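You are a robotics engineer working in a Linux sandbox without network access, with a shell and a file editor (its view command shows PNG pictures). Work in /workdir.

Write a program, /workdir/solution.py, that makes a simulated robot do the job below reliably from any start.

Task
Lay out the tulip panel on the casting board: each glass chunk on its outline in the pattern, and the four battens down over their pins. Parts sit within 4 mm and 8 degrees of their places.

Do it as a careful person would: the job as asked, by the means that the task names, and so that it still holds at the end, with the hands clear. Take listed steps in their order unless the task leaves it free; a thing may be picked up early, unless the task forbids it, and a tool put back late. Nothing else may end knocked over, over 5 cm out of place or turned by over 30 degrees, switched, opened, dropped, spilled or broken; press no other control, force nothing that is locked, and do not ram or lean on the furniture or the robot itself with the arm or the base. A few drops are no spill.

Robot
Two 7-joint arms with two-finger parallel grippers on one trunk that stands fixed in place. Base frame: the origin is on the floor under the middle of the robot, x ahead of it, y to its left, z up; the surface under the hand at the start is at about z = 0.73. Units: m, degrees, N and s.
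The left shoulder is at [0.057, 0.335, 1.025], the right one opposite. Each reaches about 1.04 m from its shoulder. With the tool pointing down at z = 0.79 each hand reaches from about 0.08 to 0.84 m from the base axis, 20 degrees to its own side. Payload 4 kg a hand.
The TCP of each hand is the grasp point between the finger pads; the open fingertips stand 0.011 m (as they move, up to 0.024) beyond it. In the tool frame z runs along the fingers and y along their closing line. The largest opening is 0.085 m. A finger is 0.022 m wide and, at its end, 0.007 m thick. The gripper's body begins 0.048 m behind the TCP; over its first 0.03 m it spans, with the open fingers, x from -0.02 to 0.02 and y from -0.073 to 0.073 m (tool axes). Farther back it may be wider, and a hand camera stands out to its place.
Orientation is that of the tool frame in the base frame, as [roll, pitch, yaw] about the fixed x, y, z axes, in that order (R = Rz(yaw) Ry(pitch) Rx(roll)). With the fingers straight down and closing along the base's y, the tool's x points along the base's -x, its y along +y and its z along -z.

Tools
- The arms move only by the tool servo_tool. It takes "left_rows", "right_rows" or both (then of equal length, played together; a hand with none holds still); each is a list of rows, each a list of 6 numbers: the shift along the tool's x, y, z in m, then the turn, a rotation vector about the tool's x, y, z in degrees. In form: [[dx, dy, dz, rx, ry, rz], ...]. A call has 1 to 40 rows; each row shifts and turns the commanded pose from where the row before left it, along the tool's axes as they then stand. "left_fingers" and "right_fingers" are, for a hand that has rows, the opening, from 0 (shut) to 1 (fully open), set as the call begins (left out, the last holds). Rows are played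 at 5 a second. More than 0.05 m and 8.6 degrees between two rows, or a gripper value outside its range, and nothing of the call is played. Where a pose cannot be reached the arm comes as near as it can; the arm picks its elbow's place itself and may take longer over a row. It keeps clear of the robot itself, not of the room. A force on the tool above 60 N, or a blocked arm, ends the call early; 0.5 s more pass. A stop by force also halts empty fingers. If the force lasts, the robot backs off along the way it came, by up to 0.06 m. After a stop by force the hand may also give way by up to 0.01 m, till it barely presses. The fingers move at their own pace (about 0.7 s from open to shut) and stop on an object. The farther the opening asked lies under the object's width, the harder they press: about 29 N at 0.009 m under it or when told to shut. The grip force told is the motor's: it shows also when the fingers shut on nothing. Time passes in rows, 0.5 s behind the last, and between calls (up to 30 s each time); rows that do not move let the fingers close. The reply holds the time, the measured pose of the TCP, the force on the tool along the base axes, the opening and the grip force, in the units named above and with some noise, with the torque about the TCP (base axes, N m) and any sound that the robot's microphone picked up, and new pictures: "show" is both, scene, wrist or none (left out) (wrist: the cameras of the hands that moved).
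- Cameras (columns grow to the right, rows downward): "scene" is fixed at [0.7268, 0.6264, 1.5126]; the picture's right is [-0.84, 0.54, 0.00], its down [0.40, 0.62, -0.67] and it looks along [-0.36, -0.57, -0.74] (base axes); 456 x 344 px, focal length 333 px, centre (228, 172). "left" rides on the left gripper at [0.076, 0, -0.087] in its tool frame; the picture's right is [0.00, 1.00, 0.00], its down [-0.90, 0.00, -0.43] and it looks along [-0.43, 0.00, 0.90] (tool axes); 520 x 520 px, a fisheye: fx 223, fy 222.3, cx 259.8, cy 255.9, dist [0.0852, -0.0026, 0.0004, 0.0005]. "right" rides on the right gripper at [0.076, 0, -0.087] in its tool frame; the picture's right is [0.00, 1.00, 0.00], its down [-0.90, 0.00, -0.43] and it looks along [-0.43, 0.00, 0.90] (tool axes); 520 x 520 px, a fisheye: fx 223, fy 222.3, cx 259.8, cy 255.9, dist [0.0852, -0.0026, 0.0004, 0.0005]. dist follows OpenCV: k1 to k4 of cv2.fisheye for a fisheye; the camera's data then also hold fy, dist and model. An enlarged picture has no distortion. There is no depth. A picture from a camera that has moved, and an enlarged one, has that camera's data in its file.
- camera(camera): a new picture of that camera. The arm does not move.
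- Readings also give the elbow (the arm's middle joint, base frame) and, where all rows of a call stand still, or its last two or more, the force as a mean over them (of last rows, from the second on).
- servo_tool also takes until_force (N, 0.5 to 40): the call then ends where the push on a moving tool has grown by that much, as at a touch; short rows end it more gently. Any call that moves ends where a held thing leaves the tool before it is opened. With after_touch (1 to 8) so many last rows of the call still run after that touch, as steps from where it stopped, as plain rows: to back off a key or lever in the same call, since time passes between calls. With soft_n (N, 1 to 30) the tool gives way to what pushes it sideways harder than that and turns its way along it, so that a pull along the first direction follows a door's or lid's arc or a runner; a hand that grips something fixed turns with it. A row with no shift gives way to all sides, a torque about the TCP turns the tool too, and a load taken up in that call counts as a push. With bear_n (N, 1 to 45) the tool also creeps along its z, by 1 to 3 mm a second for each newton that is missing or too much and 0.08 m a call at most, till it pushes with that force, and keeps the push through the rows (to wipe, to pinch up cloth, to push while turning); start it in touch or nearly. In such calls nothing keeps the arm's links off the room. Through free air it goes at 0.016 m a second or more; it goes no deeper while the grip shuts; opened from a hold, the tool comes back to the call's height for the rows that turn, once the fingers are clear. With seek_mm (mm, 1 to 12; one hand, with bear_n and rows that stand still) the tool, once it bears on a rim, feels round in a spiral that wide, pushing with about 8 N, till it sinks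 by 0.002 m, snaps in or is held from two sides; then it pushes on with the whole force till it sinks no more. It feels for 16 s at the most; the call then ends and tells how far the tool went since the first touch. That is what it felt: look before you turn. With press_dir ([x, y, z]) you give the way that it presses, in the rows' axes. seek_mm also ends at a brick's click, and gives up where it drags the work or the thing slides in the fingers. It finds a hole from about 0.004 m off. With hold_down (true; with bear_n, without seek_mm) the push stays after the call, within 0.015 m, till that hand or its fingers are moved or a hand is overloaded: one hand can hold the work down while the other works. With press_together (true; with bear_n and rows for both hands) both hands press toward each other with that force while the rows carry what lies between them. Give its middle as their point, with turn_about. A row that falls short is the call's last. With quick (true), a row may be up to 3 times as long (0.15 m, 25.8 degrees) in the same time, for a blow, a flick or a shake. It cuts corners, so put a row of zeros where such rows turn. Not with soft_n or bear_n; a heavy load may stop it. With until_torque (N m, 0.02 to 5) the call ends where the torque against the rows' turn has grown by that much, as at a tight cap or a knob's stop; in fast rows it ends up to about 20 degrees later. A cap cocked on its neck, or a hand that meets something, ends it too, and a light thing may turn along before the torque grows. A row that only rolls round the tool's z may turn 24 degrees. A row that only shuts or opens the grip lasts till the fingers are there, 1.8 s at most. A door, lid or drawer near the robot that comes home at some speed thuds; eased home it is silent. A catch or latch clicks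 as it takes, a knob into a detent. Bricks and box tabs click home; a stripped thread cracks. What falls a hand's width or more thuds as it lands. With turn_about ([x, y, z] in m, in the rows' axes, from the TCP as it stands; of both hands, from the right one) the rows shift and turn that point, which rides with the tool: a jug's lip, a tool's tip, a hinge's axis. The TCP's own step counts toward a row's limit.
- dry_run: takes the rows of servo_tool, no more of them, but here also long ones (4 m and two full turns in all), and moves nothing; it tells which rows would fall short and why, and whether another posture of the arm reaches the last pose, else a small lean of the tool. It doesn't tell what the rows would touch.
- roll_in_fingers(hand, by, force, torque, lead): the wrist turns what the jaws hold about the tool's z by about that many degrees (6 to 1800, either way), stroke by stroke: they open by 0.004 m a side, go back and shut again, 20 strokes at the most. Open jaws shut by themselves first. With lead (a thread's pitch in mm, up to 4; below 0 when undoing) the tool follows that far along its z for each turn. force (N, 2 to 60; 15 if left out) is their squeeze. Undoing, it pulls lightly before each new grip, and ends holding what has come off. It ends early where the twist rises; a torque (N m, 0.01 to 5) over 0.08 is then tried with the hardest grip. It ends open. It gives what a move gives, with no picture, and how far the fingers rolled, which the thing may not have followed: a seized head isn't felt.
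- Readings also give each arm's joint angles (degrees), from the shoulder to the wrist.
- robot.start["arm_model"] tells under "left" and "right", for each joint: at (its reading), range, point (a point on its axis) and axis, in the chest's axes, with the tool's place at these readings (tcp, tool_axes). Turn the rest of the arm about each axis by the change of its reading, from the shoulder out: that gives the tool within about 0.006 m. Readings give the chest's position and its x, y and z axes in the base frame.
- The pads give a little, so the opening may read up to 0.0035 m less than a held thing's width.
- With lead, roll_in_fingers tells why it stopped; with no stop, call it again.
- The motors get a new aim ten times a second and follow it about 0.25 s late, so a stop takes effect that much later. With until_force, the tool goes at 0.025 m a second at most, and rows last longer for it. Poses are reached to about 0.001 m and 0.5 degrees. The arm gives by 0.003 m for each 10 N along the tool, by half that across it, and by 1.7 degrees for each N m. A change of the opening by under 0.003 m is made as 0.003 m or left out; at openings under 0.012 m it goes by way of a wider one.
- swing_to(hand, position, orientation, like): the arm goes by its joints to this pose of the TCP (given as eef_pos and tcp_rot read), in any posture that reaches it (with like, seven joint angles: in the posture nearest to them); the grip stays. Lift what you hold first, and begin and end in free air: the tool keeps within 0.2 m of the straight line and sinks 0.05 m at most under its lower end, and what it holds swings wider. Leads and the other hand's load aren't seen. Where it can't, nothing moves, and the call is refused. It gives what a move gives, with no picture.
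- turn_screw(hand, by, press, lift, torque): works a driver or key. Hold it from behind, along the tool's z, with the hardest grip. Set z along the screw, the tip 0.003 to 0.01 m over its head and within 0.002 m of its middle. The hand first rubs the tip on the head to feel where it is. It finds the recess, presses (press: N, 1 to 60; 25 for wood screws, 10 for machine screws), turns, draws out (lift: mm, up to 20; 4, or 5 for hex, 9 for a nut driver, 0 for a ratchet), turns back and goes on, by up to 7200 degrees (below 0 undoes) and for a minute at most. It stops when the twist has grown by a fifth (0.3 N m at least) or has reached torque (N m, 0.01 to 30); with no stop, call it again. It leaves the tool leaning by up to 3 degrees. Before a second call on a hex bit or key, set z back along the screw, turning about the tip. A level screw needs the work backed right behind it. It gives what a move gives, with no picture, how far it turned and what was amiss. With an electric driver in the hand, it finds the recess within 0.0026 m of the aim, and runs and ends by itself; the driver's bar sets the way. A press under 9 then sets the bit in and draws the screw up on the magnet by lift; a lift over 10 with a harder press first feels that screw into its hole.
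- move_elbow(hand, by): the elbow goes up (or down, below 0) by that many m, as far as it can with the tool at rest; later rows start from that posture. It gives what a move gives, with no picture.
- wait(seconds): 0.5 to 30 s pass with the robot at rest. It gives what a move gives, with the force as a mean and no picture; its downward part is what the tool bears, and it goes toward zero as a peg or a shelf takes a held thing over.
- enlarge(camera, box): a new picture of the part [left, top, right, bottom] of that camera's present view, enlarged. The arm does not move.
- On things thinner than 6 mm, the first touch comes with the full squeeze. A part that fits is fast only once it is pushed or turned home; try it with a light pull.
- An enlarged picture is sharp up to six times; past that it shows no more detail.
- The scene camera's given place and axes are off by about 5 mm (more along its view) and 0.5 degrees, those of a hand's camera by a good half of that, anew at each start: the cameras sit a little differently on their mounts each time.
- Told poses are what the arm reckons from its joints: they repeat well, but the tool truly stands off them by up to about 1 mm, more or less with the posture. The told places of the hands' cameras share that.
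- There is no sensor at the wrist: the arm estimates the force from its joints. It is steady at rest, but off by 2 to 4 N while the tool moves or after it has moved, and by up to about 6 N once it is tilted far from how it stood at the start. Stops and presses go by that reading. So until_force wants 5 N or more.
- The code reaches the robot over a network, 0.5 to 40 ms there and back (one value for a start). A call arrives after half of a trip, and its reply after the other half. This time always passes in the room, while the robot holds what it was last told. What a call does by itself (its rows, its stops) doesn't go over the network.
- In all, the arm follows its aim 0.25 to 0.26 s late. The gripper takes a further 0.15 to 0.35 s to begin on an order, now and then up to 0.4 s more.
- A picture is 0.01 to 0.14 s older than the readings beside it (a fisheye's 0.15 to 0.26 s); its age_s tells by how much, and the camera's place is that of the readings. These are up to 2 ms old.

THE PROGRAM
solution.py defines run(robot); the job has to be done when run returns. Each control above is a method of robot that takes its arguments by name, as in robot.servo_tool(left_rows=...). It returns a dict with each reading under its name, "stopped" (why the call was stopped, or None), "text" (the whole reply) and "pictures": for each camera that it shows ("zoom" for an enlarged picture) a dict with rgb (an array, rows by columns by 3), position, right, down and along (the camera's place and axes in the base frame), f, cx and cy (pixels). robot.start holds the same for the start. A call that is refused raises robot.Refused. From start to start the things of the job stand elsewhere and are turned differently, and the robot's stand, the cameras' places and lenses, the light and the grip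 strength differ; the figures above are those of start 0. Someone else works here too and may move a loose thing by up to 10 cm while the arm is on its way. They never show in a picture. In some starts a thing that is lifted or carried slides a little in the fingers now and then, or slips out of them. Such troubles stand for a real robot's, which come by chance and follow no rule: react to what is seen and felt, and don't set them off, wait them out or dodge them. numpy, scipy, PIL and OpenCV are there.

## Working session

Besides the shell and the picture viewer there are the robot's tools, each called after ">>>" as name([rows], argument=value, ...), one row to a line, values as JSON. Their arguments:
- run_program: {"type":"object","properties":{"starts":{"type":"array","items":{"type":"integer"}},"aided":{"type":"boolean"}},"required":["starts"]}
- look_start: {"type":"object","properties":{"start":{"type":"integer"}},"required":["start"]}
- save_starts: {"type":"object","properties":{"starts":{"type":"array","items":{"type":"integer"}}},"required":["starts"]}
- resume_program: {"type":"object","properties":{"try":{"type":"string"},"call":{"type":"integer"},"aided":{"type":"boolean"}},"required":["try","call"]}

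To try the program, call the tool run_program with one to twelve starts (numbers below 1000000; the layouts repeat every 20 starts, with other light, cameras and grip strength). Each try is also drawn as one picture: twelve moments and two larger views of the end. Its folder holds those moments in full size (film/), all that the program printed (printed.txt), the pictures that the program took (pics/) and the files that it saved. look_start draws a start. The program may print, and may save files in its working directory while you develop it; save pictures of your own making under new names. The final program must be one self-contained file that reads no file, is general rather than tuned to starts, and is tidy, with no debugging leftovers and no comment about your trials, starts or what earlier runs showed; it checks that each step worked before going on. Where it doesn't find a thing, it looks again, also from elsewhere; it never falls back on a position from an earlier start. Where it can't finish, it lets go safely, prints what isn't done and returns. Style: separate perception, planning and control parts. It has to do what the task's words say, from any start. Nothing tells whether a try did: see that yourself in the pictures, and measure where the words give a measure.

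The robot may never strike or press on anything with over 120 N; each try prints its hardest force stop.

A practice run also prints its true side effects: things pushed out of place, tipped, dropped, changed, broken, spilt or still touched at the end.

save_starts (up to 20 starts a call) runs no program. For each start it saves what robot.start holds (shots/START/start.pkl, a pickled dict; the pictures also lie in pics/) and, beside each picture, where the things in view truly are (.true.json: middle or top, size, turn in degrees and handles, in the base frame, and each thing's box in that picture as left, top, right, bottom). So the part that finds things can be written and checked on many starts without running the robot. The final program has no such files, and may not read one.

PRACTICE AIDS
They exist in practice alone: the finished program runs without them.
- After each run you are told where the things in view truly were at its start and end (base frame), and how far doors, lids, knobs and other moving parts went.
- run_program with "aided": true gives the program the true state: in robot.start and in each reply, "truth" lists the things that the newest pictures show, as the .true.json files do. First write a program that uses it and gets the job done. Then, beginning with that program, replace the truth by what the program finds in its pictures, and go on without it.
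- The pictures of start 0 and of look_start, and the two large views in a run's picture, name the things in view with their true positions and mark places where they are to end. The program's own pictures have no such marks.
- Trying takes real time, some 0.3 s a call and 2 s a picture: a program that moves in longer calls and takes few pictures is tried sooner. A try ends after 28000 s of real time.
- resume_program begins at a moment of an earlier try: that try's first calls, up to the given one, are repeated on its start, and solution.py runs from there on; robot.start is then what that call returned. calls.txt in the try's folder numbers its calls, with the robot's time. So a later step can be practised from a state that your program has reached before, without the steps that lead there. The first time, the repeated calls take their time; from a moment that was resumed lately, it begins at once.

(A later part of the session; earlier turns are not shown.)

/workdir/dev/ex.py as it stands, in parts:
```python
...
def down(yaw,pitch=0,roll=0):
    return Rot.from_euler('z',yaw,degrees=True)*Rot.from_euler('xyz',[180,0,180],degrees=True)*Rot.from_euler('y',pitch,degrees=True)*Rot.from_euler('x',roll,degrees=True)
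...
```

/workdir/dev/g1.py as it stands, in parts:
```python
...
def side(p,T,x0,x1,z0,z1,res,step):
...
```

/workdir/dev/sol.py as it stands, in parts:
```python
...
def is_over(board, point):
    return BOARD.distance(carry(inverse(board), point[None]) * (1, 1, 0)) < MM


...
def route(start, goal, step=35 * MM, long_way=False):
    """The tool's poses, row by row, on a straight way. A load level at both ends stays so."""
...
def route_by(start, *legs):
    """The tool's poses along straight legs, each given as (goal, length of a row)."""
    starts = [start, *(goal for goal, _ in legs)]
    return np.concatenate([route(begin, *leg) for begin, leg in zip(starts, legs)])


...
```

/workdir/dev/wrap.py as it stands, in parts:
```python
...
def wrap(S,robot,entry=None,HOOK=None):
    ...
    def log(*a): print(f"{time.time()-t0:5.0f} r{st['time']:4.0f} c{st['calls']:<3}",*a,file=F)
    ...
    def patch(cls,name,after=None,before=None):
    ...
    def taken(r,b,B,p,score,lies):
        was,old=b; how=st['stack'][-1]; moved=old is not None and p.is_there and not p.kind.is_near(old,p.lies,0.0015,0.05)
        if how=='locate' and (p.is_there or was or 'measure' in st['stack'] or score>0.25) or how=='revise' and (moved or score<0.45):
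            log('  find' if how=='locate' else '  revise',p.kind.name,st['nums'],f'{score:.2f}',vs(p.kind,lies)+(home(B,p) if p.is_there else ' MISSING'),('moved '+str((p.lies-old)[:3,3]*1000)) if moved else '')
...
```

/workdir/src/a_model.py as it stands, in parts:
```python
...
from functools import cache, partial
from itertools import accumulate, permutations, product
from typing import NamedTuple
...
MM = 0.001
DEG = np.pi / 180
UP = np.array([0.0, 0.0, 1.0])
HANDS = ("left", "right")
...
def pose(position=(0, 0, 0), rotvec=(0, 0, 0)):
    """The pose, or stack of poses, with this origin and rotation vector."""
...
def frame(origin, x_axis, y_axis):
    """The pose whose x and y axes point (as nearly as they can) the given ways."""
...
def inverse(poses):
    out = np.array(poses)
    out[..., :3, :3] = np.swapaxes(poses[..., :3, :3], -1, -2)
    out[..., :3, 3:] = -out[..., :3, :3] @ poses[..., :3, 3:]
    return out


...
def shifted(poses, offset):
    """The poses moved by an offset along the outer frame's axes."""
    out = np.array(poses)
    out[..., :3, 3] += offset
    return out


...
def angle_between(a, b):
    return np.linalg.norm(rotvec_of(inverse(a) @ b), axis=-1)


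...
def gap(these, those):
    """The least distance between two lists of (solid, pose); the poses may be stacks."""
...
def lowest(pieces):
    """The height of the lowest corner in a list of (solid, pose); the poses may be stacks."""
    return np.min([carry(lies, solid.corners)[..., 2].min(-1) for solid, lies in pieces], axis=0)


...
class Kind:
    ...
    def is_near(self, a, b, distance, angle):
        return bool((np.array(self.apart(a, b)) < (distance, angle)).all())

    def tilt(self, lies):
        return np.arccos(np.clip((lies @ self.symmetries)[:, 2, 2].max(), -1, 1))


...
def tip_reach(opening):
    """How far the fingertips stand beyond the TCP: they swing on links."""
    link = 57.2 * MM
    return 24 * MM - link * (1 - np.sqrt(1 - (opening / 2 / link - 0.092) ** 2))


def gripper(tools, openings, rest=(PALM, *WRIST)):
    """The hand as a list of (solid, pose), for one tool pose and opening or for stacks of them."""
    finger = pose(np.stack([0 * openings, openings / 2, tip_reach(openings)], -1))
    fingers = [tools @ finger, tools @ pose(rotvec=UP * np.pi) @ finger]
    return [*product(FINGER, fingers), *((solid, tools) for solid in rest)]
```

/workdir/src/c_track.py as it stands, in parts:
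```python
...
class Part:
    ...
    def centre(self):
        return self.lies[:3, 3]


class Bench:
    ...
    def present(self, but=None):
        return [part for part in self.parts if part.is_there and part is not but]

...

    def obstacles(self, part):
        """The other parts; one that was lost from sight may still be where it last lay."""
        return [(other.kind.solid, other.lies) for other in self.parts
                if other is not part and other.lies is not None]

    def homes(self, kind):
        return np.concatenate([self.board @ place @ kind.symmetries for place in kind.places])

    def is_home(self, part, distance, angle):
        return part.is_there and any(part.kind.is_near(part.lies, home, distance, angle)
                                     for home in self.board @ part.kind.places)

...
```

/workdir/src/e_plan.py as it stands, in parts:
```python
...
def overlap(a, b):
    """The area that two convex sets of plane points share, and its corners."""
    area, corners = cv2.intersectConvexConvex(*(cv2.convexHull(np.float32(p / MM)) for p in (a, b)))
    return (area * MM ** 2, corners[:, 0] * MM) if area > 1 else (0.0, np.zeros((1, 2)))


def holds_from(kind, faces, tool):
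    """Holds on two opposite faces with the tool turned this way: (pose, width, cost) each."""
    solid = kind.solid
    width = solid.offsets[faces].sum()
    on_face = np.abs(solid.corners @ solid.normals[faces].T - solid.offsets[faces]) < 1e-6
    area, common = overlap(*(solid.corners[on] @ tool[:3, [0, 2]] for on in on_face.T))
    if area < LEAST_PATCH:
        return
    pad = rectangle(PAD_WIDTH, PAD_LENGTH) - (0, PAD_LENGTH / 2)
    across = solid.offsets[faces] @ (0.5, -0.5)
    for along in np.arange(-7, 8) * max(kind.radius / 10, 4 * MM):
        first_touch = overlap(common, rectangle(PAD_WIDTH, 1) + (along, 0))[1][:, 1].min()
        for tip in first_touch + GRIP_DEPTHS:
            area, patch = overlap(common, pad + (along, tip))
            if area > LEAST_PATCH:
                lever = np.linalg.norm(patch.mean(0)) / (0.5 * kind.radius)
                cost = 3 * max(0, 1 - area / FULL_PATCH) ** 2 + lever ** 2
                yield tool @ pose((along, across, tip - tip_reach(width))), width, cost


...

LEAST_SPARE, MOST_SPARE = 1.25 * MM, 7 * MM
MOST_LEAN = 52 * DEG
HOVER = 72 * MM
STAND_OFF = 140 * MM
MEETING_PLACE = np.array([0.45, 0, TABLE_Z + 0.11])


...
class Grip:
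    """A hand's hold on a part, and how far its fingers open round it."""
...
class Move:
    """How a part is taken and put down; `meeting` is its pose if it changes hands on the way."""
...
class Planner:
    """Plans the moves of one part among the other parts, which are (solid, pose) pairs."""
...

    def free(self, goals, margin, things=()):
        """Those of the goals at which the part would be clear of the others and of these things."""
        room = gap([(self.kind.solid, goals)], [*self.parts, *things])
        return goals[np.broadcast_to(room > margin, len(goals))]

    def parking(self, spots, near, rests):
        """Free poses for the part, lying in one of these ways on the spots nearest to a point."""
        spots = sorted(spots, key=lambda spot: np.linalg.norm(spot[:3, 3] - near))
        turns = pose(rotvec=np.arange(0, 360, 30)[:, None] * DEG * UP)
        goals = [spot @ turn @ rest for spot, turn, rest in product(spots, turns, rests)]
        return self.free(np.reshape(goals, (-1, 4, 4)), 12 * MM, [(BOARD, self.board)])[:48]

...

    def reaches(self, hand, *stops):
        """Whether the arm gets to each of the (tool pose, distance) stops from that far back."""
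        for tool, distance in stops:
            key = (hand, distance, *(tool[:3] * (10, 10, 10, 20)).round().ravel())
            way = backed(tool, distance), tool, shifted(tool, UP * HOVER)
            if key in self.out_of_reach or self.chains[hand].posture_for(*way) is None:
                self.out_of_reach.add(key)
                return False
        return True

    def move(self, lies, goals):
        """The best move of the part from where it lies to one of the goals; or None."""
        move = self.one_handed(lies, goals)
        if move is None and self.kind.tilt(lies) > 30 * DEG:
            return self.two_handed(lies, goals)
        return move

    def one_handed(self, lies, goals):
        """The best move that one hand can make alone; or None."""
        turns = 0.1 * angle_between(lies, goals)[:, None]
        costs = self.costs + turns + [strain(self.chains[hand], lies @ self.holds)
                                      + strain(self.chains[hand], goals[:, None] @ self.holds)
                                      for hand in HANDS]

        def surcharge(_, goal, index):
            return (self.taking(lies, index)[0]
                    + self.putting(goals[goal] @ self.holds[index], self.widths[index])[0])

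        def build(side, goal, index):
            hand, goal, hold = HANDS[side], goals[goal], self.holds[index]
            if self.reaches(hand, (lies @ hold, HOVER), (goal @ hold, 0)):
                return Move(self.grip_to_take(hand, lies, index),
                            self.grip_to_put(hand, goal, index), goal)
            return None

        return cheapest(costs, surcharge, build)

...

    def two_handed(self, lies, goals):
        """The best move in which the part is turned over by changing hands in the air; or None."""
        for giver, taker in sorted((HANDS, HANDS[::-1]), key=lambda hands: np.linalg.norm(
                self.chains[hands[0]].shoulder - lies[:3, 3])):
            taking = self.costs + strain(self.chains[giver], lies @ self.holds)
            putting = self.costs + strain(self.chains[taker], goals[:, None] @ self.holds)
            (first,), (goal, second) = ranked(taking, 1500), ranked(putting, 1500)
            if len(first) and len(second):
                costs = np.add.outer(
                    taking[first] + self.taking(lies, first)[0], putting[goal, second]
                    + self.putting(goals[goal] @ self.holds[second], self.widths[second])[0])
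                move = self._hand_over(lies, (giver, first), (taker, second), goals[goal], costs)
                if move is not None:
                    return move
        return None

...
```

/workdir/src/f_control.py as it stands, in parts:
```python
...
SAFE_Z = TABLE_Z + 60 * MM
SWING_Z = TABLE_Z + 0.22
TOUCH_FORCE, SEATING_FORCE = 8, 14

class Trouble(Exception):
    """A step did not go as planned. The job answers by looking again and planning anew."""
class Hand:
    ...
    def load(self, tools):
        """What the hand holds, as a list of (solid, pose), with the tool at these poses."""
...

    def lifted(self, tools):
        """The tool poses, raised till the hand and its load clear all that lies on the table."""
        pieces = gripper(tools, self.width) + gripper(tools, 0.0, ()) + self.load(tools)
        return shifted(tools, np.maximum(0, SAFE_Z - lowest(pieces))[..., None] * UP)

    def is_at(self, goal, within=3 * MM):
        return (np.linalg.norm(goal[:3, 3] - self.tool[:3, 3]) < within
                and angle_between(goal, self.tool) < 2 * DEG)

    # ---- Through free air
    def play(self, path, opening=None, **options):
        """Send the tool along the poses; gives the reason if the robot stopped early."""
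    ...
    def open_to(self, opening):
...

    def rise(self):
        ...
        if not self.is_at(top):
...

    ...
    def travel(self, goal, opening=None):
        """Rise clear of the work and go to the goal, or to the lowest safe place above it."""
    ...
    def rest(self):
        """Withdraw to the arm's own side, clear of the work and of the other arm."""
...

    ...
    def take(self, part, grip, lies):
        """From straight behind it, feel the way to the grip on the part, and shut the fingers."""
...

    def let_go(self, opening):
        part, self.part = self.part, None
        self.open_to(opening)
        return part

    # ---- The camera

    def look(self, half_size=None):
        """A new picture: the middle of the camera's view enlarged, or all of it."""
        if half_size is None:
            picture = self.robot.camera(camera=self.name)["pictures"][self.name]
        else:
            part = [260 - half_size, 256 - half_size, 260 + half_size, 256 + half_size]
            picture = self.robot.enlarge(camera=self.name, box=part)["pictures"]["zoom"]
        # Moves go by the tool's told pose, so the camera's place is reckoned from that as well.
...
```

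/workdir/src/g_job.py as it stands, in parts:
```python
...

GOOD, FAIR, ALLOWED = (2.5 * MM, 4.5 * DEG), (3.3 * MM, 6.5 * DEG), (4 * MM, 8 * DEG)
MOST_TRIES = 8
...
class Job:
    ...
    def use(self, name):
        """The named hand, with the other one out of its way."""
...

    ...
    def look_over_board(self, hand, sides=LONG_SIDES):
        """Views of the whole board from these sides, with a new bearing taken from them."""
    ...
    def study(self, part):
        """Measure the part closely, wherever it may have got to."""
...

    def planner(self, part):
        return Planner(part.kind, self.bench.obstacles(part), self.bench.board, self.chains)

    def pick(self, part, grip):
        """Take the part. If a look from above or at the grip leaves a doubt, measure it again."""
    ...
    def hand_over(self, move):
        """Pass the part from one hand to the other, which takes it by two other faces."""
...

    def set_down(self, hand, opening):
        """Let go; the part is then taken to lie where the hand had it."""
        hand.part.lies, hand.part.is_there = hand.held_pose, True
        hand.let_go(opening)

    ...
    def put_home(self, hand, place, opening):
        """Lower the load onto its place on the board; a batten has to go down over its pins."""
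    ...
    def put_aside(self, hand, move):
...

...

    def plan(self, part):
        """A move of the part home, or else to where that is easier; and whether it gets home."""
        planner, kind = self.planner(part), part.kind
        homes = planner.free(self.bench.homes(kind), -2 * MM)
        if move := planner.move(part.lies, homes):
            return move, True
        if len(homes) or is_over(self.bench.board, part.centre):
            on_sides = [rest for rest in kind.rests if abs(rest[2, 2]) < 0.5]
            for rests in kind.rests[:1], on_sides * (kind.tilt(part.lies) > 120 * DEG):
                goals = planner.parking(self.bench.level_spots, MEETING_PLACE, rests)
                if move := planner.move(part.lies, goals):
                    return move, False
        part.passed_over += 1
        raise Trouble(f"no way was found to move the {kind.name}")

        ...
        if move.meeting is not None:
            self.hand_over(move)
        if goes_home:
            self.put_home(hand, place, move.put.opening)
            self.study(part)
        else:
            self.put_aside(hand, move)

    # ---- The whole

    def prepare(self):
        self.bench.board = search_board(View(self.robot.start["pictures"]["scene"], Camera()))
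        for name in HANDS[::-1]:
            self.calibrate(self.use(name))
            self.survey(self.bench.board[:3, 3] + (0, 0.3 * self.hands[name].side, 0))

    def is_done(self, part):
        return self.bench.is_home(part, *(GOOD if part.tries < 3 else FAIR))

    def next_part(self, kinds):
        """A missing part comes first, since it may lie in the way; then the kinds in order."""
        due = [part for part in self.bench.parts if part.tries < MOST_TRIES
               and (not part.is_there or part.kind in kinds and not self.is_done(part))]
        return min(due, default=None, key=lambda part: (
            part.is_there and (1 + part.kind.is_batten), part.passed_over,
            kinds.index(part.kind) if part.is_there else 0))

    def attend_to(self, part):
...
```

```bash
cd /workdir/dev; cat mk.sh wrap.py odd.sh ev.py t_plan.py
```

```text
#!/bin/bash
# builds the development solution.py: a frozen copy of the sources plus the logging wrapper
cd /workdir; n=sol_$(date +%H%M%S); mkdir -p dev/builds; cat src/*.py > dev/builds/$n.py; cp dev/builds/$n.py dev/sol.py
cat > solution.py <<E2
import sys
sys.path[:0]=['/workdir/dev','/workdir/dev/builds']
import $n as S, wrap
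def run(robot): wrap.wrap(S,robot)
E2
python -c "import sys; sys.path.insert(0,'/workdir/dev'); import sol"
"""Development wrapper: logs what the program does (and the truth in aided runs) to log.txt / views/."""
import os,pickle,time,traceback,copy,sys
import numpy as np, cv2
np.set_printoptions(precision=1,suppress=True,linewidth=200)
def wrap(S,robot,entry=None,HOOK=None):
    cv2.setNumThreads(1)
    os.makedirs('views',exist_ok=True); F=open('log.txt','w',buffering=1); t0=time.time()
    st=dict(n=0,calls=0,truth={},time=0.0,job=None,stack=[])
    def log(*a): print(f"{time.time()-t0:5.0f} r{st['time']:4.0f} c{st['calls']:<3}",*a,file=F)
    def note_truth(r):
        T=r.get('truth')
        if not T: return
        if isinstance(T,dict): T=[t for v in T.values() for t in v]
        st['now']=T
    note_truth(robot.start); st.setdefault('now',[])
    KIND={k.colour+' glass chunk':k for k in S.CHUNKS}; KIND.update({k.name:k for k in S.BATTENS})
    def bbmid(k,P):
        o=k.solid.outline; mid=(o.min(0)+o.max(0))/2; return S.carry(P,np.array([[*mid,0]]))[0]
    def vs(k,P):
        if P is None: return 'None'
        s=f"at{(P[:3,3]*1000).round().astype(int)} t{np.degrees(np.arccos(np.clip(P[2,2],-1,1))):.0f}"
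        ts=[t for t in st['now'] if KIND.get(t['name']) is k]
        if not ts: return s
        t=min(ts,key=lambda t:np.linalg.norm(bbmid(k,P)-t['centre']))
        A=k.nearest_alike(P,S.pose(t['centre'],[0,0,np.radians(t['yaw'])]))
        return s+f"/{t['tilt']} err{(bbmid(k,A)-t['centre'])*1000} y{np.degrees(S.wrapped(S.yaw_of(A)-np.radians(t['yaw']))):.0f}"
    def bvs(B):
        ts=[t for t in st['now'] if t['name']=='casting board']
        s=f"{B[:3,3]*1000} y{np.degrees(S.yaw_of(B)):.2f}"
        return s+(f" err{(B[:2,3]-ts[0]['centre'][:2])*1000}" if ts else '')
    class R:
        Refused=robot.Refused; start=robot.start
        def __getattr__(self,name):
            def call(**kw):
                st['calls']+=1; r=getattr(robot,name)(**kw); note_truth(r); st['time']=r.get('time',st['time']); st['last']=r
                if r.get('stopped') and ('as much as was asked' not in r['stopped'] or st['stack'][-1:]!=['lower']): log('  STOP',st['stack'][-1:],r['stopped'][:230])
                snd=[l for l in r.get('text','').split('\n') if 'sound' in l or 'heard' in l]
                if snd: log('  SOUND',snd)
                return r
            return call
    def patch(cls,name,after=None,before=None):
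        f=getattr(cls,name)
        def g(*a,**k):
            b=before(*a,**k) if before else None
            st['stack'].append(name)
            try: r=f(*a,**k)
            except S.Trouble as e:
                if not getattr(e,'logged',0): log('  TROUBLE',name,e); e.logged=1
                raise
            finally: st['stack'].pop()
            if after: after(r,b,*a,**k)
            return r
        setattr(cls,name,g)
    def looked(v,b,job,hand,*a):
        st['n']+=1; v.number=st['n']; st['job']=job; w=copy.copy(v); w.cache={}; w.camera=dict(mount=v.camera.mount,white=v.camera.white); w.hand=w.load=None
        d=dict(w.__dict__); d['rgb']=cv2.imencode('.png',v.rgb)[1]
        pickle.dump(dict(view=d,tool=hand.tool,width=hand.width,hand=hand.name,stack=list(st['stack']),truth=st['now'],board=job.bench.board,parts=[(p.kind.name,p.lies if p.is_there else None) for p in job.bench.parts],
            load=hand.part and (hand.part.kind.name,hand.grip.hold),current=st.get('cur')),open(f"views/{st['n']:03}.pkl",'wb'))
    patch(S.Job,'look',looked)
    nums=lambda V:'v'+','.join(str(getattr(v,'number','?')) for v in V)
    ag=S.agreement
    def agreement(*a,**k): st['ag']=r=ag(*a,**k); return r
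    S.agreement=agreement
    def home(B,p): return ' home %.1f %.1f'%min((d*1000,np.degrees(a)) for d,a in [p.kind.apart(p.lies,B.board@pl) for pl in p.kind.places]) if S.is_over(B.board,p.centre) else ''
    def taken(r,b,B,p,score,lies):
        was,old=b; how=st['stack'][-1]; moved=old is not None and p.is_there and not p.kind.is_near(old,p.lies,0.0015,0.05)
        if how=='locate' and (p.is_there or was or 'measure' in st['stack'] or score>0.25) or how=='revise' and (moved or score<0.45):
            log('  find' if how=='locate' else '  revise',p.kind.name,st['nums'],f'{score:.2f}',vs(p.kind,lies)+(home(B,p) if p.is_there else ' MISSING'),('moved '+str((p.lies-old)[:3,3]*1000)) if moved else '')
    patch(S.Bench,'_take',taken,lambda B,p,*a:(p.is_there,p.lies))
    patch(S.Bench,'locate',None,lambda B,p,V,*a:st.update(nums=nums(V)))
    patch(S.Bench,'revise',None,lambda B,V,*a,**k:st.update(nums=nums(V)))
    patch(S.Bench,'shows_unmoved',lambda r,b,B,p,v:r or log('  NOT still there',nums([v]),f"{st['ag']:.2f}"))
    patch(S.Bench,'shows_board_unmoved',lambda r,b,B,v:r or log('  board NOT unmoved',nums([v])))
    patch(S.Job,'take_bearing',lambda r,b,J,h,V,*a,**k:log('  board' if r else '  NO board',h.name[0],nums(V),bvs(J.bench.board)))
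    patch(S,'slide_in_hand',lambda r,b,k,v:log('  slide',nums([v]),r*1000,f"{st['ag']:.2f}"))
    patch(S,'is_held_as_meant',lambda r,b,k,v:r or log('  NOT held as meant',nums([v])))
    ls=S.least_squares
    def least_squares(*a,**k): r=ls(*a,**k); st['res']=np.abs(r.fun).max(); return r
    S.least_squares=least_squares
    patch(S.Job,'calibrate',lambda r,b,J,h:log('calibrated',h.name,f"res{st['res']:.1f}",h.camera.mount[:3,3]*1000,np.degrees(S.rotvec_of(h.camera.mount)).round(2).tolist(),bvs(J.bench.board)))
    patch(S,'search_board',lambda r,b,v:log('FOUND board',nums([v]),bvs(r)) if hasattr(v,'number') else log('scene',bvs(r)))
    def start_lay(J,p): st['cur']=p.kind.name; log('LAY' if p.is_there else 'SEEK',p.kind.name,p.tries+1)
    patch(S.Job,'attend_to',None,start_lay)
    for n in ('survey','search','inspect','hand_over','put_aside','look_over_board'): patch(S.Job,n,None,lambda J,*a,n=n:log(' ',n,*[x for x in a if isinstance(x,np.ndarray)]))
    for n in ('study','measure','pick','put_home','empty_hands','plan'): patch(S.Job,n)
    def lean(T): return round(np.degrees(np.arccos(-T[2,2].clip(-1,1))))
    def gd(k,g,at):
        tip=S.carry(g.hold,S.UP[None]*S.tip_reach(g.width))[0]
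        return f'{g.hand[0]} lean{lean(at@g.hold)} spare{(g.opening-g.width)*500:.1f} tip{(tip*1000).round().astype(int)}'
    patch(S.Planner,'move',lambda m,b,P,lies,goals:log('  move',m and gd(P.kind,m.take,lies)+' > '+gd(P.kind,m.put,m.goal)))
    patch(S.Hand,'take',lambda r,b,h,p,g,lies:log('  took',f'w{(h.width-g.width)*1000:.1f}',(S.inverse(lies@g.hold)@h.tool)[:3,3]*1000,np.array(st['last'][h.name+'_ft_force'])))
    patch(S.Hand,'lower',lambda r,b,h,goal,*a:log('  lowered',(h.tool-goal@h.grip.hold)[:3,3]*1000,np.degrees(S.rotvec_of(h.tool@S.inverse(goal@h.grip.hold))),'F',np.array(st['last'][h.name+'_ft_force']),bool(st['last']['stopped'])))
    patch(S.Hand,'seek',lambda r,b,h:log('  sought',(h.tool-b)[:3,3]*1000,st['last']['text'][-200:].replace('\n',' ')),lambda h:h.tool)
    patch(S.Hand,'travel')
    def sw(h,goal):
        log('  swing',h.name[0],'LOAD' if h.part else '',st['stack'][-2:-1],np.degrees(h.joints).round().astype(int),'to',(goal[:3,3]*1000).round().astype(int),round(np.degrees(S.heading_and_lean(goal)[0])),'from',(h.tool[:3,3]*1000).round().astype(int),round(np.degrees(h.heading)))
    patch(S.Hand,'_swing_towards',None,sw)
    def final(r,b,J): log('FINAL',*[p.kind.name[:3]+(home(J.bench,p)[5:] if p.is_there else ' missing') for p in J.bench.parts])
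    patch(S.Job,'withdraw',final)
    if HOOK: HOOK(S,patch,log,st)
    try: (entry or S.run)(R())
    except Exception: log(traceback.format_exc()); raise
    finally: log('END')
#!/bin/bash
# only the unusual lines of a run's log
for r in "$@"; do echo "== $r"; python - "$(ls -d /workdir/runs/$r* | head -1)" <<'P'
import sys,re
L=open(sys.argv[1]+'/log.txt').read().split('\n'); cur=''; shown=''
for l in L:
    odd=any(k in l for k in('TROUBLE','STOP','SOUND','NOT ','NO ','MISSING','SEEK','search','sought','FOUND','put_aside','hand_over','Traceback','Error','FINAL','move None','revise'))
    m=re.search(r'(LAY .*) (\d+)$',l)
    if m: cur=m[1]; odd=int(m[2])>1
    m=re.search(r'find .* v[\d,]+ (-?\d\.\d\d) .*?(?:err\[([^\]]*)\].*?)?(?:home (\S+) (\S+).*)?$',l)
    if m:
        e=[abs(float(x)) for x in m[2].split()] if m[2] else [0]
        odd|=float(m[1])<0.5 or max(e)>2 or bool(m[3] and (float(m[3])>2 or float(m[4])>3))
    m=re.search(r'res(\d+\.\d)',l); odd|=bool(m and float(m[1])>3.5)
    m=re.search(r'lowered \[([^\]]*)\]',l); odd|=bool(m and max(abs(float(x)) for x in m[1].split())>1.8)
    m=re.search(r'slide v\d+ \[([^\]]*)\] (\S+)',l); odd|=bool(m and (abs(float(m[1].split()[0]))>1 or float(m[2])<0.45))
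    if odd: print(re.sub(r' +',' ',l[6:])[:(260 if 'FINAL' in l else 150)], ('<'+cur[4:]+'>') if cur!=shown and 'LAY' not in l else ''); shown=cur
print('swings',sum('swing' in l for l in L),'real',L[-2][:5])
P
done
"""true offsets from home, from the text that run_program printed (stdin) or the last truth of an aided run"""
from lib import *
import re
def report(T):
    B=true_board(T); out=[]
    for t in T:
        if t['name'] in KIND:
            k=KIND[t['name']]; P=true_pose(t); d,a=min(k.apart(P,B@p) for p in k.places)
            out.append((d*1000,np.degrees(a),t['name'].split()[0],t['centre'][2]))
    bad=[o for o in out if o[0]>2.2 or o[1]>3.5 or not .7585<o[3]<.7605]
    return f'{len(out)} parts, worst {max(o[0] for o in out):.1f} mm {max(o[1] for o in out):.0f} deg '+' '.join(f'{n}:{d:.1f}/{a:.0f}/z{z}' for d,a,n,z in bad)
if __name__=='__main__':
    for r in sys.argv[1:]:
      for run in sorted(glob.glob('/workdir/runs/'+r+'*')):
        N=len(glob.glob(run+'/views/*')); T={}
        for n in (N-1,N):
            for t in rec(run,n).d['truth']: T[t['name'],tuple(t['centre'])]=t
        print(run[14:],report(list(T.values())))
from lib import *
import pickle
FOUND={}
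def parts_of(s):
    T=truth(s); B=true_board(T); out=[]
    for t in T:
        if t['name'] not in KIND: continue
        k=KIND[t['name']]; P=true_pose(t); o=k.solid.outline; mid=(o.min(0)+o.max(0))/2
        if t['tilt']>80:
            best=None
            for r in k.rests[1:]:
                if abs(r[2,2])>0.1: continue
                z=S.carry(r,np.array([[*mid,0]]))[0]
                e=min(abs(t['centre'][2]-z[2]-l) for l in (0.73,0.74))
                if best is None or e<best[0]: best=(e,r,z)
            _,r,z=best; R=S.pose(rotvec=S.UP*(np.radians(t['yaw'])-S.yaw_of(r)))@r; R[:3,3]=0
            P=S.shifted(R,np.array(t['centre'])-S.carry(R,np.array([[*mid,0]]))[0])
        elif t['tilt']>2:
            f=[q for q in T if q['name']==('batten board' if k.is_batten else 'felt board')]
            f=np.array(f[0]['centre']) if f else B[:3,3]+[0,-0.29 if k.is_batten else 0.31,0]
            d=(np.array(t['centre'])-f)[:2]/[0.131,0.157]; a=np.argmax(abs(d)); u=np.zeros(3); u[a]=np.sign(d[a])
            if k.is_batten: u=P[:3,1]*np.sign(P[1,1])*-1
            P=S.turned(P,np.cross(S.UP,u)*np.radians(t['tilt'])); P=S.shifted(P,S.UP*(0.73-S.lowest([(k.solid,P)])))
        out.append([k,P,t['tilt']])
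    order=S.CHUNKS+S.BATTENS[::-1]
    return sorted(out,key=lambda p:order.index(p[0])),B
def lean(T): return round(np.degrees(np.arccos(-T[2,2].clip(-1,1))))
def chains_of(s):
    r=pickle.load(open(f'/workdir/shots/{s}/start.pkl','rb')); chest=S.frame(r['chest position'],*r['chest axes'][:2])
    return {h:S.Chain(r['arm_model'][h],chest) for h in S.HANDS}
if __name__=='__main__':
  for s in map(int,sys.argv[1:]):
    P,B=parts_of(s); C=chains_of(s); line=[]; t0=time.time()
    for p in P:
        k,lies,tl=p; t1=time.time()
        pl=S.Planner(k,[(q[0].solid,q[1]) for q in P if q is not p],B,C)
        goals=pl.free(np.array([B@pc@sy for pc in k.places for sy in k.symmetries]),-0.002)
        m=pl.move(lies,goals)
        if m is None: line.append(f'{k.name[:4]}(t{tl}):NONE'); p[1]=goals[0]; continue
        def d(g,at):
            tip=S.carry(g.hold,S.UP[None]*S.tip_reach(g.width))[0]
            return f'{g.hand[0]}{lean(at@g.hold)}/{(g.opening-g.width)*500:.0f}'
        tip=S.carry(m.put.hold,S.UP[None]*S.tip_reach(m.put.width))[0]
        if s<2 or tl or m.take.hand!=('right' if k.is_batten else 'left') or lean(m.goal@m.put.hold) or m.take.opening-m.take.width<0.009 or time.time()-t1>4:
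          line.append(f'{k.name[:4]}(t{tl}):{d(m.take,lies)}>{d(m.put,m.goal)} d{(k.height/2-tip[2])*1000:.0f} o{np.hypot(*tip[:2])*1000:.0f} room{pl.fit_in(m.goal@m.put.hold,m.put.width,pl.floors(),0)[1]*1000:.1f} c{pl.costs[np.abs(pl.holds-m.put.hold).sum((1,2)).argmin()]:.1f} {time.time()-t1:.0f}s')
        p[1]=m.goal
    print(s,round(time.time()-t0),' | '.join(line),flush=True)
```

```bash
cd /workdir; cp -r src dev/src_v2; python - <<'E'
import re
def sub(path, old, new):
    s=open(path).read(); assert s.count(old)==1,(path,old,s.count(old)); open(path,'w').write(s.replace(old,new))

sub('src/a_model.py','from itertools import accumulate, permutations, product','from itertools import accumulate, combinations, permutations, product')
sub('src/e_plan.py','lever = np.linalg.norm(patch.mean(0)) / (0.5 * kind.radius)','lever = np.linalg.norm(patch.mean(0)) / min(0.5 * kind.radius, 22 * MM)')
sub('src/f_control.py','''        """The tool poses, raised till the hand and its load clear all that lies on the table."""
        pieces = gripper(tools, self.width) + gripper(tools, 0.0, ()) + self.load(tools)
        return shifted(tools, np.maximum(0, SAFE_Z - lowest(pieces))[..., None] * UP)
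''','''        """The tool poses, raised till the hand and its load clear all that lies on the table.

        A long load is carried higher, since it may droop in the fingers.
        """
        droop = 0.25 * max(0, self.part.kind.radius - 50 * MM) if self.part else 0
        pieces = gripper(tools, self.width) + gripper(tools, 0.0, ()) + self.load(tools)
        return shifted(tools, np.maximum(0, SAFE_Z + droop - lowest(pieces))[..., None] * UP)
''')
sub('src/f_control.py','TOUCH_FORCE, SEATING_FORCE = 8, 14','TOUCH_FORCE, SEATING_FORCE, DRAGGING_FORCE = 8, 14, 7')
sub('src/f_control.py','''    def let_go(self, opening):
        part, self.part = self.part, None
        self.open_to(opening)
        return part
''','''    def let_go(self, opening):
        self.part = None
        self.open_to(opening)

    def drag(self, start, goal):
        """Feel down to the top of a part, and slide it along under the fingertips."""
        above, below = (shifted(start, UP * height) for height in (4 * MM, -4 * MM))
        self.play(route_by(self.tool, (above, 5 * MM), (below, MM)), until_force=TOUCH_FORCE)
        sunk = UP * (self.tool - start)[2, 3]
        if abs(sunk[2]) < 3 * MM:
            end = shifted(goal, sunk)
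            self.play(route_by(self.tool, (end, MM), (end, MM)), bear_n=DRAGGING_FORCE)
        self.rise()
''')
sub('src/e_plan.py','''STAND_OFF = 140 * MM
''','''STAND_OFF = 140 * MM
LONGEST_DRAG = (30 * MM, 30 * DEG)
''')
sub('src/e_plan.py','''    def two_handed(self, lies, goals):
''','''    def dragging(self, lies, goals):
        """A move in which the fingertips slide a flat-lying part to a goal close by; or None."""
        kind, opening = self.kind, 0.6 * self.kind.radius
        top = UP * (kind.height / 2 + tip_reach(opening))
        holds = [frame(top, np.cross(UP, closing), closing)
                 for closing in (kind.lengthwise, -kind.lengthwise)]
        for goal, hand, hold in product(goals, self.nearest_hands(lies), holds):
            shift, turn = (goal - lies)[:3, 3], angle_between(lies, goal)
            if (kind.tilt(lies) < DEG and abs(shift[2]) < MM
                    and np.less((np.linalg.norm(shift), turn), LONGEST_DRAG).all()):
                tools = route(lies @ hold, goal @ hold, 2 * MM)
                pieces = [(kind.solid, tools @ inverse(hold)), *gripper(tools, opening)]
                if (gap(pieces, self.things).min() > -OVERLAP
                        and self.reaches(hand, (lies @ hold, HOVER), (goal @ hold, 0))):
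                    return Move(*[Grip(hand, hold, opening, opening)] * 2, goal)
        return None

    def two_handed(self, lies, goals):
''')
sub('src/e_plan.py','''        for giver, taker in sorted((HANDS, HANDS[::-1]), key=lambda hands: np.linalg.norm(
                self.chains[hands[0]].shoulder - lies[:3, 3])):
''','''        for giver, taker in permutations(self.nearest_hands(lies)):
''')
sub('src/e_plan.py','''    def reaches(self, hand, *stops):
''','''    def nearest_hands(self, lies):
        return sorted(HANDS, key=lambda h: np.linalg.norm(self.chains[h].shoulder - lies[:3, 3]))

    def reaches(self, hand, *stops):
''')
sub('src/e_plan.py','''LEAST_SPARE, MOST_SPARE = 1.25 * MM, 7 * MM
''','''LEAST_SPARE, MOST_SPARE = 1.25 * MM, 7 * MM
OVERLAP = 2 * MM  # By as much as this, parts that only touch may seem to overlap.
''')
sub('src/e_plan.py','''    def free(self, goals, margin, things=()):
''','''    def free(self, goals, margin=-OVERLAP, things=()):
''')
sub('src/e_plan.py','''    def one_handed(self, lies, goals):
''','''    def has_room(self, lies):
        """Whether the part, with a hand round it, fits in at this pose."""
        return self.one_handed(lies, self.free(lies[None])) is not None

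    def one_handed(self, lies, goals):
''')
sub('src/c_track.py','''    def obstacles(self, part):
        """The other parts; one that was lost from sight may still be where it last lay."""
        return [(other.kind.solid, other.lies) for other in self.parts
                if other is not part and other.lies is not None]

    def homes(self, kind):
        return np.concatenate([self.board @ place @ kind.symmetries for place in kind.places])
''','''    def obstacles(self, *but):
        """The other parts; one that was lost from sight may still be where it last lay."""
        return [(part.kind.solid, part.lies) for part in self.parts
                if part not in but and part.lies is not None]

    def neighbours(self, part, lies):
        """The others that would be within a finger's room of the part at this pose."""
        return [other for other in self.present(part)
                if gap([(part.kind.solid, lies)], [(other.kind.solid, other.lies)]) < 18 * MM]

    def homes(self, part):
        """The poses in which the part may end; not those that its twin has taken."""
        kind = part.kind
        twins = [other.lies for other in self.present(part) if other.kind is kind]
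        return np.concatenate([home @ kind.symmetries for home in self.board @ kind.places
                               if not any(kind.is_near(t, home, 6 * MM, 9 * DEG) for t in twins)])
''')
sub('src/g_job.py','''    def planner(self, part):
        return Planner(part.kind, self.bench.obstacles(part), self.bench.board, self.chains)
''','''    def planner(self, part, without=()):
        bench = self.bench
        return Planner(part.kind, bench.obstacles(part, *without), bench.board, self.chains)
''')
sub('src/g_job.py','''    def set_down(self, hand, opening):
''','''    def fetch(self, part, move):
        """Get the part into the hand that is to put it down."""
        self.pick(part, move.take)
        if move.meeting is not None:
            self.hand_over(move)

    def set_down(self, hand, opening):
''')
s=open('src/g_job.py').read()
a=s.index('    def plan(self, part):'); b=s.index('    # ---- The whole')
s=s[:a]+'''    def carry_home(self, part, move):
        place, hand = inverse(self.bench.board) @ move.goal, self.hands[move.put.hand]
        if part.kind.is_batten and self.bearer is not hand:
            self.look_over_board(self.use(hand.name))
        self.fetch(part, move)
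        self.put_home(hand, place, move.put.opening)

    def drag_home(self, part, move):
        hand, hold = self.use(move.take.hand), move.take.hold
        hand.travel(part.lies @ hold, move.take.opening)
        hand.drag(part.lies @ hold, move.goal @ hold)

    def park(self, part):
        """Move the part to a free spot, if there is a way: upright, or else onto a side."""
        self.study(part)
        planner, kind = self.planner(part), part.kind
        is_upside_down = kind.tilt(part.lies) > 120 * DEG
        on_sides = [rest for rest in kind.rests if is_upside_down and abs(rest[2, 2]) < 0.5]
        for rests in kind.rests[:1], on_sides:
            goals = planner.parking(self.bench.level_spots, MEETING_PLACE, rests)
            if move := planner.move(part.lies, goals):
                self.fetch(part, move)
                self.put_aside(self.hands[move.put.hand], move)
                return True
        return False

    def in_the_way(self, part, lies):
        """The fewest neighbours without which there is room to hold the part at this pose."""
        near = self.bench.neighbours(part, lies)
        groups = (group for count in range(3) for group in combinations(near, count))
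        return next((group for group in groups if self.planner(part, group).has_room(lies)), ())

    def make_way(self, part):
        """Park what hinders the part, once that has had its own turn; or else the part itself."""
        hindrances = (self.in_the_way(part, part.lies)
                      + self.in_the_way(part, self.bench.homes(part)[0]))
        if hindrances and not part.passed_over or not any(map(self.park, hindrances or [part])):
            part.passed_over += 1
            raise Trouble(f"no way was found to move the {part.kind.name}")

    def lay(self, part):
        """Bring the part home, making way for it if need be, and look at the outcome."""
        self.study(part)
        for _ in range(3):
            if self.is_done(part):
                return
            planner = self.planner(part)
            homes = planner.free(self.bench.homes(part))
            if move := planner.move(part.lies, homes):
                self.carry_home(part, move)
            elif move := planner.dragging(part.lies, homes):
                self.drag_home(part, move)
            else:
                self.make_way(part)
            self.study(part)
            if move:
                return

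'''+s[b:]
open('src/g_job.py','w').write(s)
sub('src/g_job.py','''        return self.bench.is_home(part, *(GOOD if part.tries < 3 else FAIR))
''','''        """Whether the part lies well enough. Less will do once it is hard to better that."""
        is_framed = any(other.kind.is_batten and self.bench.is_home(other, *ALLOWED)
                        for other in self.bench.present(part))
        return self.bench.is_home(part, *(FAIR if is_framed or part.tries > 2 else GOOD))
''')
sub('src/g_job.py','''        """A missing part comes first, since it may lie in the way; then the kinds in order."""
        due = [part for part in self.bench.parts if part.tries < MOST_TRIES
               and (not part.is_there or part.kind in kinds and not self.is_done(part))]
        return min(due, default=None, key=lambda part: (
            part.is_there and (1 + part.kind.is_batten), part.passed_over,
            kinds.index(part.kind) if part.is_there else 0))
''','''        """First what is missing, then what lies astray on the board, then the kinds in order."""
        def rank(part):
            if not part.is_there:
                return (0,)
            if is_over(self.bench.board, part.centre):
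                return 1, part.passed_over, -part.centre[2]
            return 2, part.kind.is_batten, part.passed_over, kinds.index(part.kind)

        due = [part for part in self.bench.parts if part.tries < MOST_TRIES
               and (not part.is_there or part.kind in kinds and not self.is_done(part))]
        return min(due, default=None, key=rank)
''')
sub('src/g_job.py','GOOD, FAIR, ALLOWED = (2.5 * MM, 4.5 * DEG), (3.3 * MM, 6.5 * DEG), (4 * MM, 8 * DEG)','GOOD, FAIR, ALLOWED = (2.5 * MM, 4.5 * DEG), (3.1 * MM, 6 * DEG), (4 * MM, 8 * DEG)')
sub('dev/wrap.py',"for n in ('study','measure','pick','put_home','empty_hands','plan'): patch(S.Job,n)","""for n in ('study','measure','pick','put_home','empty_hands'): patch(S.Job,n)
    for n in ('drag_home','park','make_way'): patch(S.Job,n,None,lambda J,p,*a,n=n:log('  ODD',n,p.kind.name))
    patch(S.Job,'in_the_way',lambda r,b,J,p,l:log('  ODD in the way',[o.kind.name for o in r]))
    patch(S.Hand,'drag')""")
sub('dev/odd.sh',"'TROUBLE','STOP'","'TROUBLE','ODD','STOP'")
E
grep -n "let_go" src/*.py; awk 'length>100{print FILENAME": "FNR}' src/*.py; dev/mk.sh; cat dev/lib.py; ls runs/013_start0 runs/014_start0; head -5 runs/014_start0/log.txt; cat runs/014_start0/solution.py 2>/dev/null | head -30
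```

```text
src/f_control.py:173:    def let_go(self, opening):
src/g_job.py:208:        giver.let_go(move.take.width + 2 * MOST_SPARE)
src/g_job.py:221:        hand.let_go(opening)
import glob,types,pickle,json,sys,time
import numpy as np, cv2
np.set_printoptions(precision=2,suppress=True,linewidth=170)
def source(): return ''.join(open(f).read() for f in sorted(glob.glob('/workdir/src/*.py')))
open('/workdir/dev/sol.py','w').write(source())
sys.path.insert(0,'/workdir/dev')
import sol as S
from scipy.spatial.transform import Rotation as Rot
def tool_of(r,h): return S.pose(r[h+'_eef_pos'],Rot.from_euler('xyz',r[h+'_tcp_rot'],degrees=True).as_rotvec())
def mkview(r,h,cam,key=None,rr=None):
    rr=rr or r
    return S.View(r['pictures'][key or h],cam,S.gripper(tool_of(rr,h),rr[h+'_grip_width'],[S.PALM]))
def truth(s):
    T={}
    for cam in ['scene','left','right']:
        for t in json.load(open(f'/workdir/shots/{s%20}/pics/000_{cam}.true.json'))['things']: T[(t['name'],tuple(t['centre']))]=t
    return list(T.values())
def grid(ims,cols):
    ims=list(ims)
    while len(ims)%cols: ims.append(np.zeros_like(ims[0]))
    return np.vstack([np.hstack(ims[i:i+cols]) for i in range(0,len(ims),cols)])
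def save(name,im): cv2.imwrite('/workdir/view/'+name+'.png',np.ascontiguousarray(im[...,::-1]))
KIND={k.colour+' glass chunk':k for k in S.CHUNKS}; KIND.update({k.name:k for k in S.BATTENS})
def true_pose(t):
    k=KIND[t['name']]; o=k.solid.outline; mid=(o.min(0)+o.max(0))/2
    return S.pose(t['centre'],[0,0,np.radians(t['yaw'])])@S.pose([-mid[0],-mid[1],0])
def true_board(T):
    t=[t for t in T if t['name']=='casting board'][0]
    return S.pose([*t['centre'][:2],0.748],[0,0,np.radians(t['yaw'])])
def load(run):
    L=pickle.load(open(run+'/views.pkl','rb'))
    for t,h,v in L: v.cache={}; v.hand=S.gripper(v.tool,v.opening,[S.PALM])
    return L,truth(int(run.split('start')[-1]))
SURV=sorted(glob.glob('/workdir/runs/00[89]_start*'))
def draw(im,v,solid,P,col=(255,255,255),k=1):
    for a,b,_,_ in solid.edges:
        p=v.project(S.carry(P,np.linspace(solid.corners[a],solid.corners[b],6)))
        cv2.polylines(im,[np.round((p+0.5)*k*16-8).astype(np.int32)],False,col,1,cv2.LINE_AA,4)
def loadcal(run):
    L,T=load(run); C=pickle.load(open('/workdir/dev/cal.pkl','rb'))
    for t,h,v in L: v.camera.mount,v.camera.white,v.board=C[run,h]
    return L,T,{h:C[run,h][2] for h in S.HANDS}
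PAL={'red':(255,0,0),'orange':(255,140,0),'brown':(120,60,0),'yellow':(255,255,0),'green':(0,220,0),'teal':(0,220,220),'blue':(0,60,255),'purple':(160,0,255),'pink':(255,140,200),'cream':(255,255,255),'wood':(200,170,110)}
def matim(v):
    M=S.material_maps(v); return (sum(M[k][...,None]*np.array(c) for k,c in PAL.items()).clip(0,255)*(0.3+0.7*v.clear[...,None])).astype(np.uint8)
BYNAME={k.name:k for k in S.CHUNKS+S.BATTENS}
def rec(run,n):
    """view n of a logged run, with its record"""
    import os
    d=pickle.load(open((run if '/' in run else glob.glob('/workdir/runs/'+run+'*')[0])+f'/views/{n:03}.pkl','rb'))
    v=S.View.__new__(S.View); v.__dict__.update(d['view']); v.rgb=cv2.imdecode(v.rgb,-1); v.camera=S.Camera(**v.camera); v.cache={}
    v.hand=S.gripper(d['tool'],d['width'],[S.PALM]); v.d=d
    v.covers=[(BYNAME[n].solid,P) for n,P in d['parts'] if P is not None]
    v.load=[(BYNAME[d['load'][0]].solid,d['tool']@S.inverse(d['load'][1]))] if d['load'] else []
    return v
def others(v,name): return [(BYNAME[n].solid,P) for n,P in v.d['parts'] if P is not None and n!=name]
def part_of(v,name): return [P for n,P in v.d['parts'] if n==name][0]
def crop(v,k,P,half=0.05,size=340,extra=(),mat=False,marks=True):
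    c=v.project(P[None,:3,3])[0]; r=half/v.pixel_size(P[:3,3]); s=size/(2*r)
    M=np.array([[s,0,size/2-0.5-s*c[0]],[0,s,size/2-0.5-s*c[1]]])
    im=cv2.warpAffine(matim(v) if mat else np.clip((v.rgb/255.)**0.8*255*1.1,0,255).astype(np.uint8),M,(size,size),flags=cv2.INTER_CUBIC)
    f=lambda X:tuple(np.round((M@np.r_[v.project(X[None])[0],1])*16).astype(int))
    if marks:
        for X in S.carry(P,k.solid.corners): cv2.circle(im,f(X),24,(255,255,255),-1,cv2.LINE_AA,4)
        spots,across,sure,off,plain=S.part_edges(k,(),P,v,0.003)
        if len(spots):
            for X,a,o,p,su in zip(spots,across,off,plain,sure):
                if su*p>0.1: cv2.line(im,f(X),f(X+a*o),(0,255,255),1,cv2.LINE_AA,4); cv2.circle(im,f(X),14,(0,0,0),-1,cv2.LINE_AA,4)
    return im
runs/013_start0:
calls.txt
film
film.png
pics
printed.txt
solution.py

runs/014_start0:
calls.txt
film
film.png
pics
printed.txt
solution.py
import sys,pickle,time
import numpy as np
def things(r):
    T=r['truth']
    if isinstance(T,dict): T=[t for v in T.values() for t in v]
    return {t['name'][:4]:t for t in T}
def run(robot):
    def show(tag):
        r=robot.camera(camera='left'); T=things(r)
        print(tag,[(T[n]['centre'][1],T[n]['yaw']) for n in ('pink','red ','oran') if n in T])
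    def op(o,rows=[[0]*6]):
        r=robot.servo_tool(left_rows=rows,left_fingers=o/0.0853); return r['left_grip_width'],r['left_gripper_force'],r['time']
    for o in (0.023,0.030,0.0335): print(op(o),end=' '); show(o)
    for k in range(3):
        op(0); print([op(0.0355,[[0,0,-0.0002*(-1)**j,0,0,0]]) for j in range(3)])
    show('end')head: cannot open 'runs/014_start0/log.txt' for reading: No such file or directory
```

```bash
cd /workdir; tail -42 runs/019_start76/log.txt | cut -c1-170; tail -3 runs/019_start76/calls.txt | cut -c1-200; ls runs/019_start76; ls shots | tr '\n' ' '
```

```text
 1406 r1095 c413   find orange chunk v152,153 0.72 at[522 -85 759] t0/0 err[ 0.2 -0.1  0. ] y0 home 4.0 0.1 
 1406 r1095 c413   revise yellow chunk v152,153 0.75 at[ 544 -124  759] t0/0 err[-0.3  0.4  0. ] y0 home 2.2 0.1 moved [-1.9 -2.   0. ]
 1408 r1095 c413   move r lean0 spare2.1 tip[ -1 -12  -5] > r lean0 spare1.2 tip[ -1 -12  -5]
 1420 r1113 c417   took w0.1 [-0.2 -0.3  0.2] [0.2 0.6 0.3]
 1424 r1115 c419   STOP ['travel'] stopped in row 3 (right hand): the held thing left the tool; the commanded pose is now the measured one
 1424 r1115 c419   TROUBLE travel the orange chunk slipped out of the fingers
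 1424 r1115 c419   survey [ 0.5 -0.1  0.8]
 1442 r1134 c425   board r v156,157,158 [477.7 -40.5 748.3] y-84.56 err[-0.3  0.5]
 1443 r1134 c425   revise blue chunk v156,157,158 0.39 at[511  47 759] t0/0 err[15.7  2.2  0. ] y-0 home 10.0 2.4 moved [-8.8 -4.3  0. ]
 1446 r1134 c425   find orange chunk v156,157,158 0.63 at[518 -88 759] t0/0 err[0.3 0.  0. ] y-0 home 8.8 0.5 moved [-4.1 -2.4  8. ]
 1446 r1134 c425 LAY blue chunk 2
 1457 r1148 c429   board r v159,160 [477.5 -40.3 748.3] y-84.64 err[-0.5  0.7]
 1458 r1148 c429   find blue chunk v159,160 0.69 at[496  45 759] t0/0 err[ 0.6  0.5 -0. ] y-1 home 24.6 1.8 moved [-15.   -1.9   0. ]
 1460 r1148 c429   move None
 1460 r1148 c429 Traceback (most recent call last):
  File "/workdir/dev/wrap.py", line 101, in wrap
    try: (entry or S.run)(R())
         ~~~~~~~~~~~~~~~~^^^^^
  File "/workdir/dev/builds/sol_111907.py", line 1920, in run
    job.lay_all(CHUNKS + BATTENS)
    ~~~~~~~~~~~^^^^^^^^^^^^^^^^^^
  File "/workdir/dev/builds/sol_111907.py", line 1902, in lay_all
    self.attend_to(part)
    ~~~~~~~~~~~~~~^^^^^^
  File "/workdir/dev/wrap.py", line 46, in g
    try: r=f(*a,**k)
           ~^^^^^^^^
  File "/workdir/dev/builds/sol_111907.py", line 1890, in attend_to
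    (self.lay if part.is_there else self.study)(part)
    ~~~~~~~~~~~~~~~~~~~~~~~~~~~~~~~~~~~~~~~~~~~^^^^^^
  File "/workdir/dev/builds/sol_111907.py", line 1853, in lay
    move, goes_home = self.plan(part)
                      ~~~~~~~~~^^^^^^
  File "/workdir/dev/wrap.py", line 46, in g
    try: r=f(*a,**k)
           ~^^^^^^^^
  File "/workdir/dev/builds/sol_111907.py", line 1841, in plan
    for rests in kind.rests[:1], on_sides * (kind.tilt(part.lies) > 120 * DEG):
                                 ~~~~~~~~~^~~~~~~~~~~~~~~~~~~~~~~~~~~~~~~~~~~~
TypeError: can't multiply sequence by non-int of type 'numpy.bool'

 1460 r1148 c429 END
427 1142.4 s enlarge
428 1147.8 s servo_tool
429 1147.8 s enlarge
calls.txt
film
film.png
log.txt
pics
printed.txt
solution.py
views
0 1 10 11 12 13 14 15 16 17 18 19 2 3 4 5 6 7 8 9 
```

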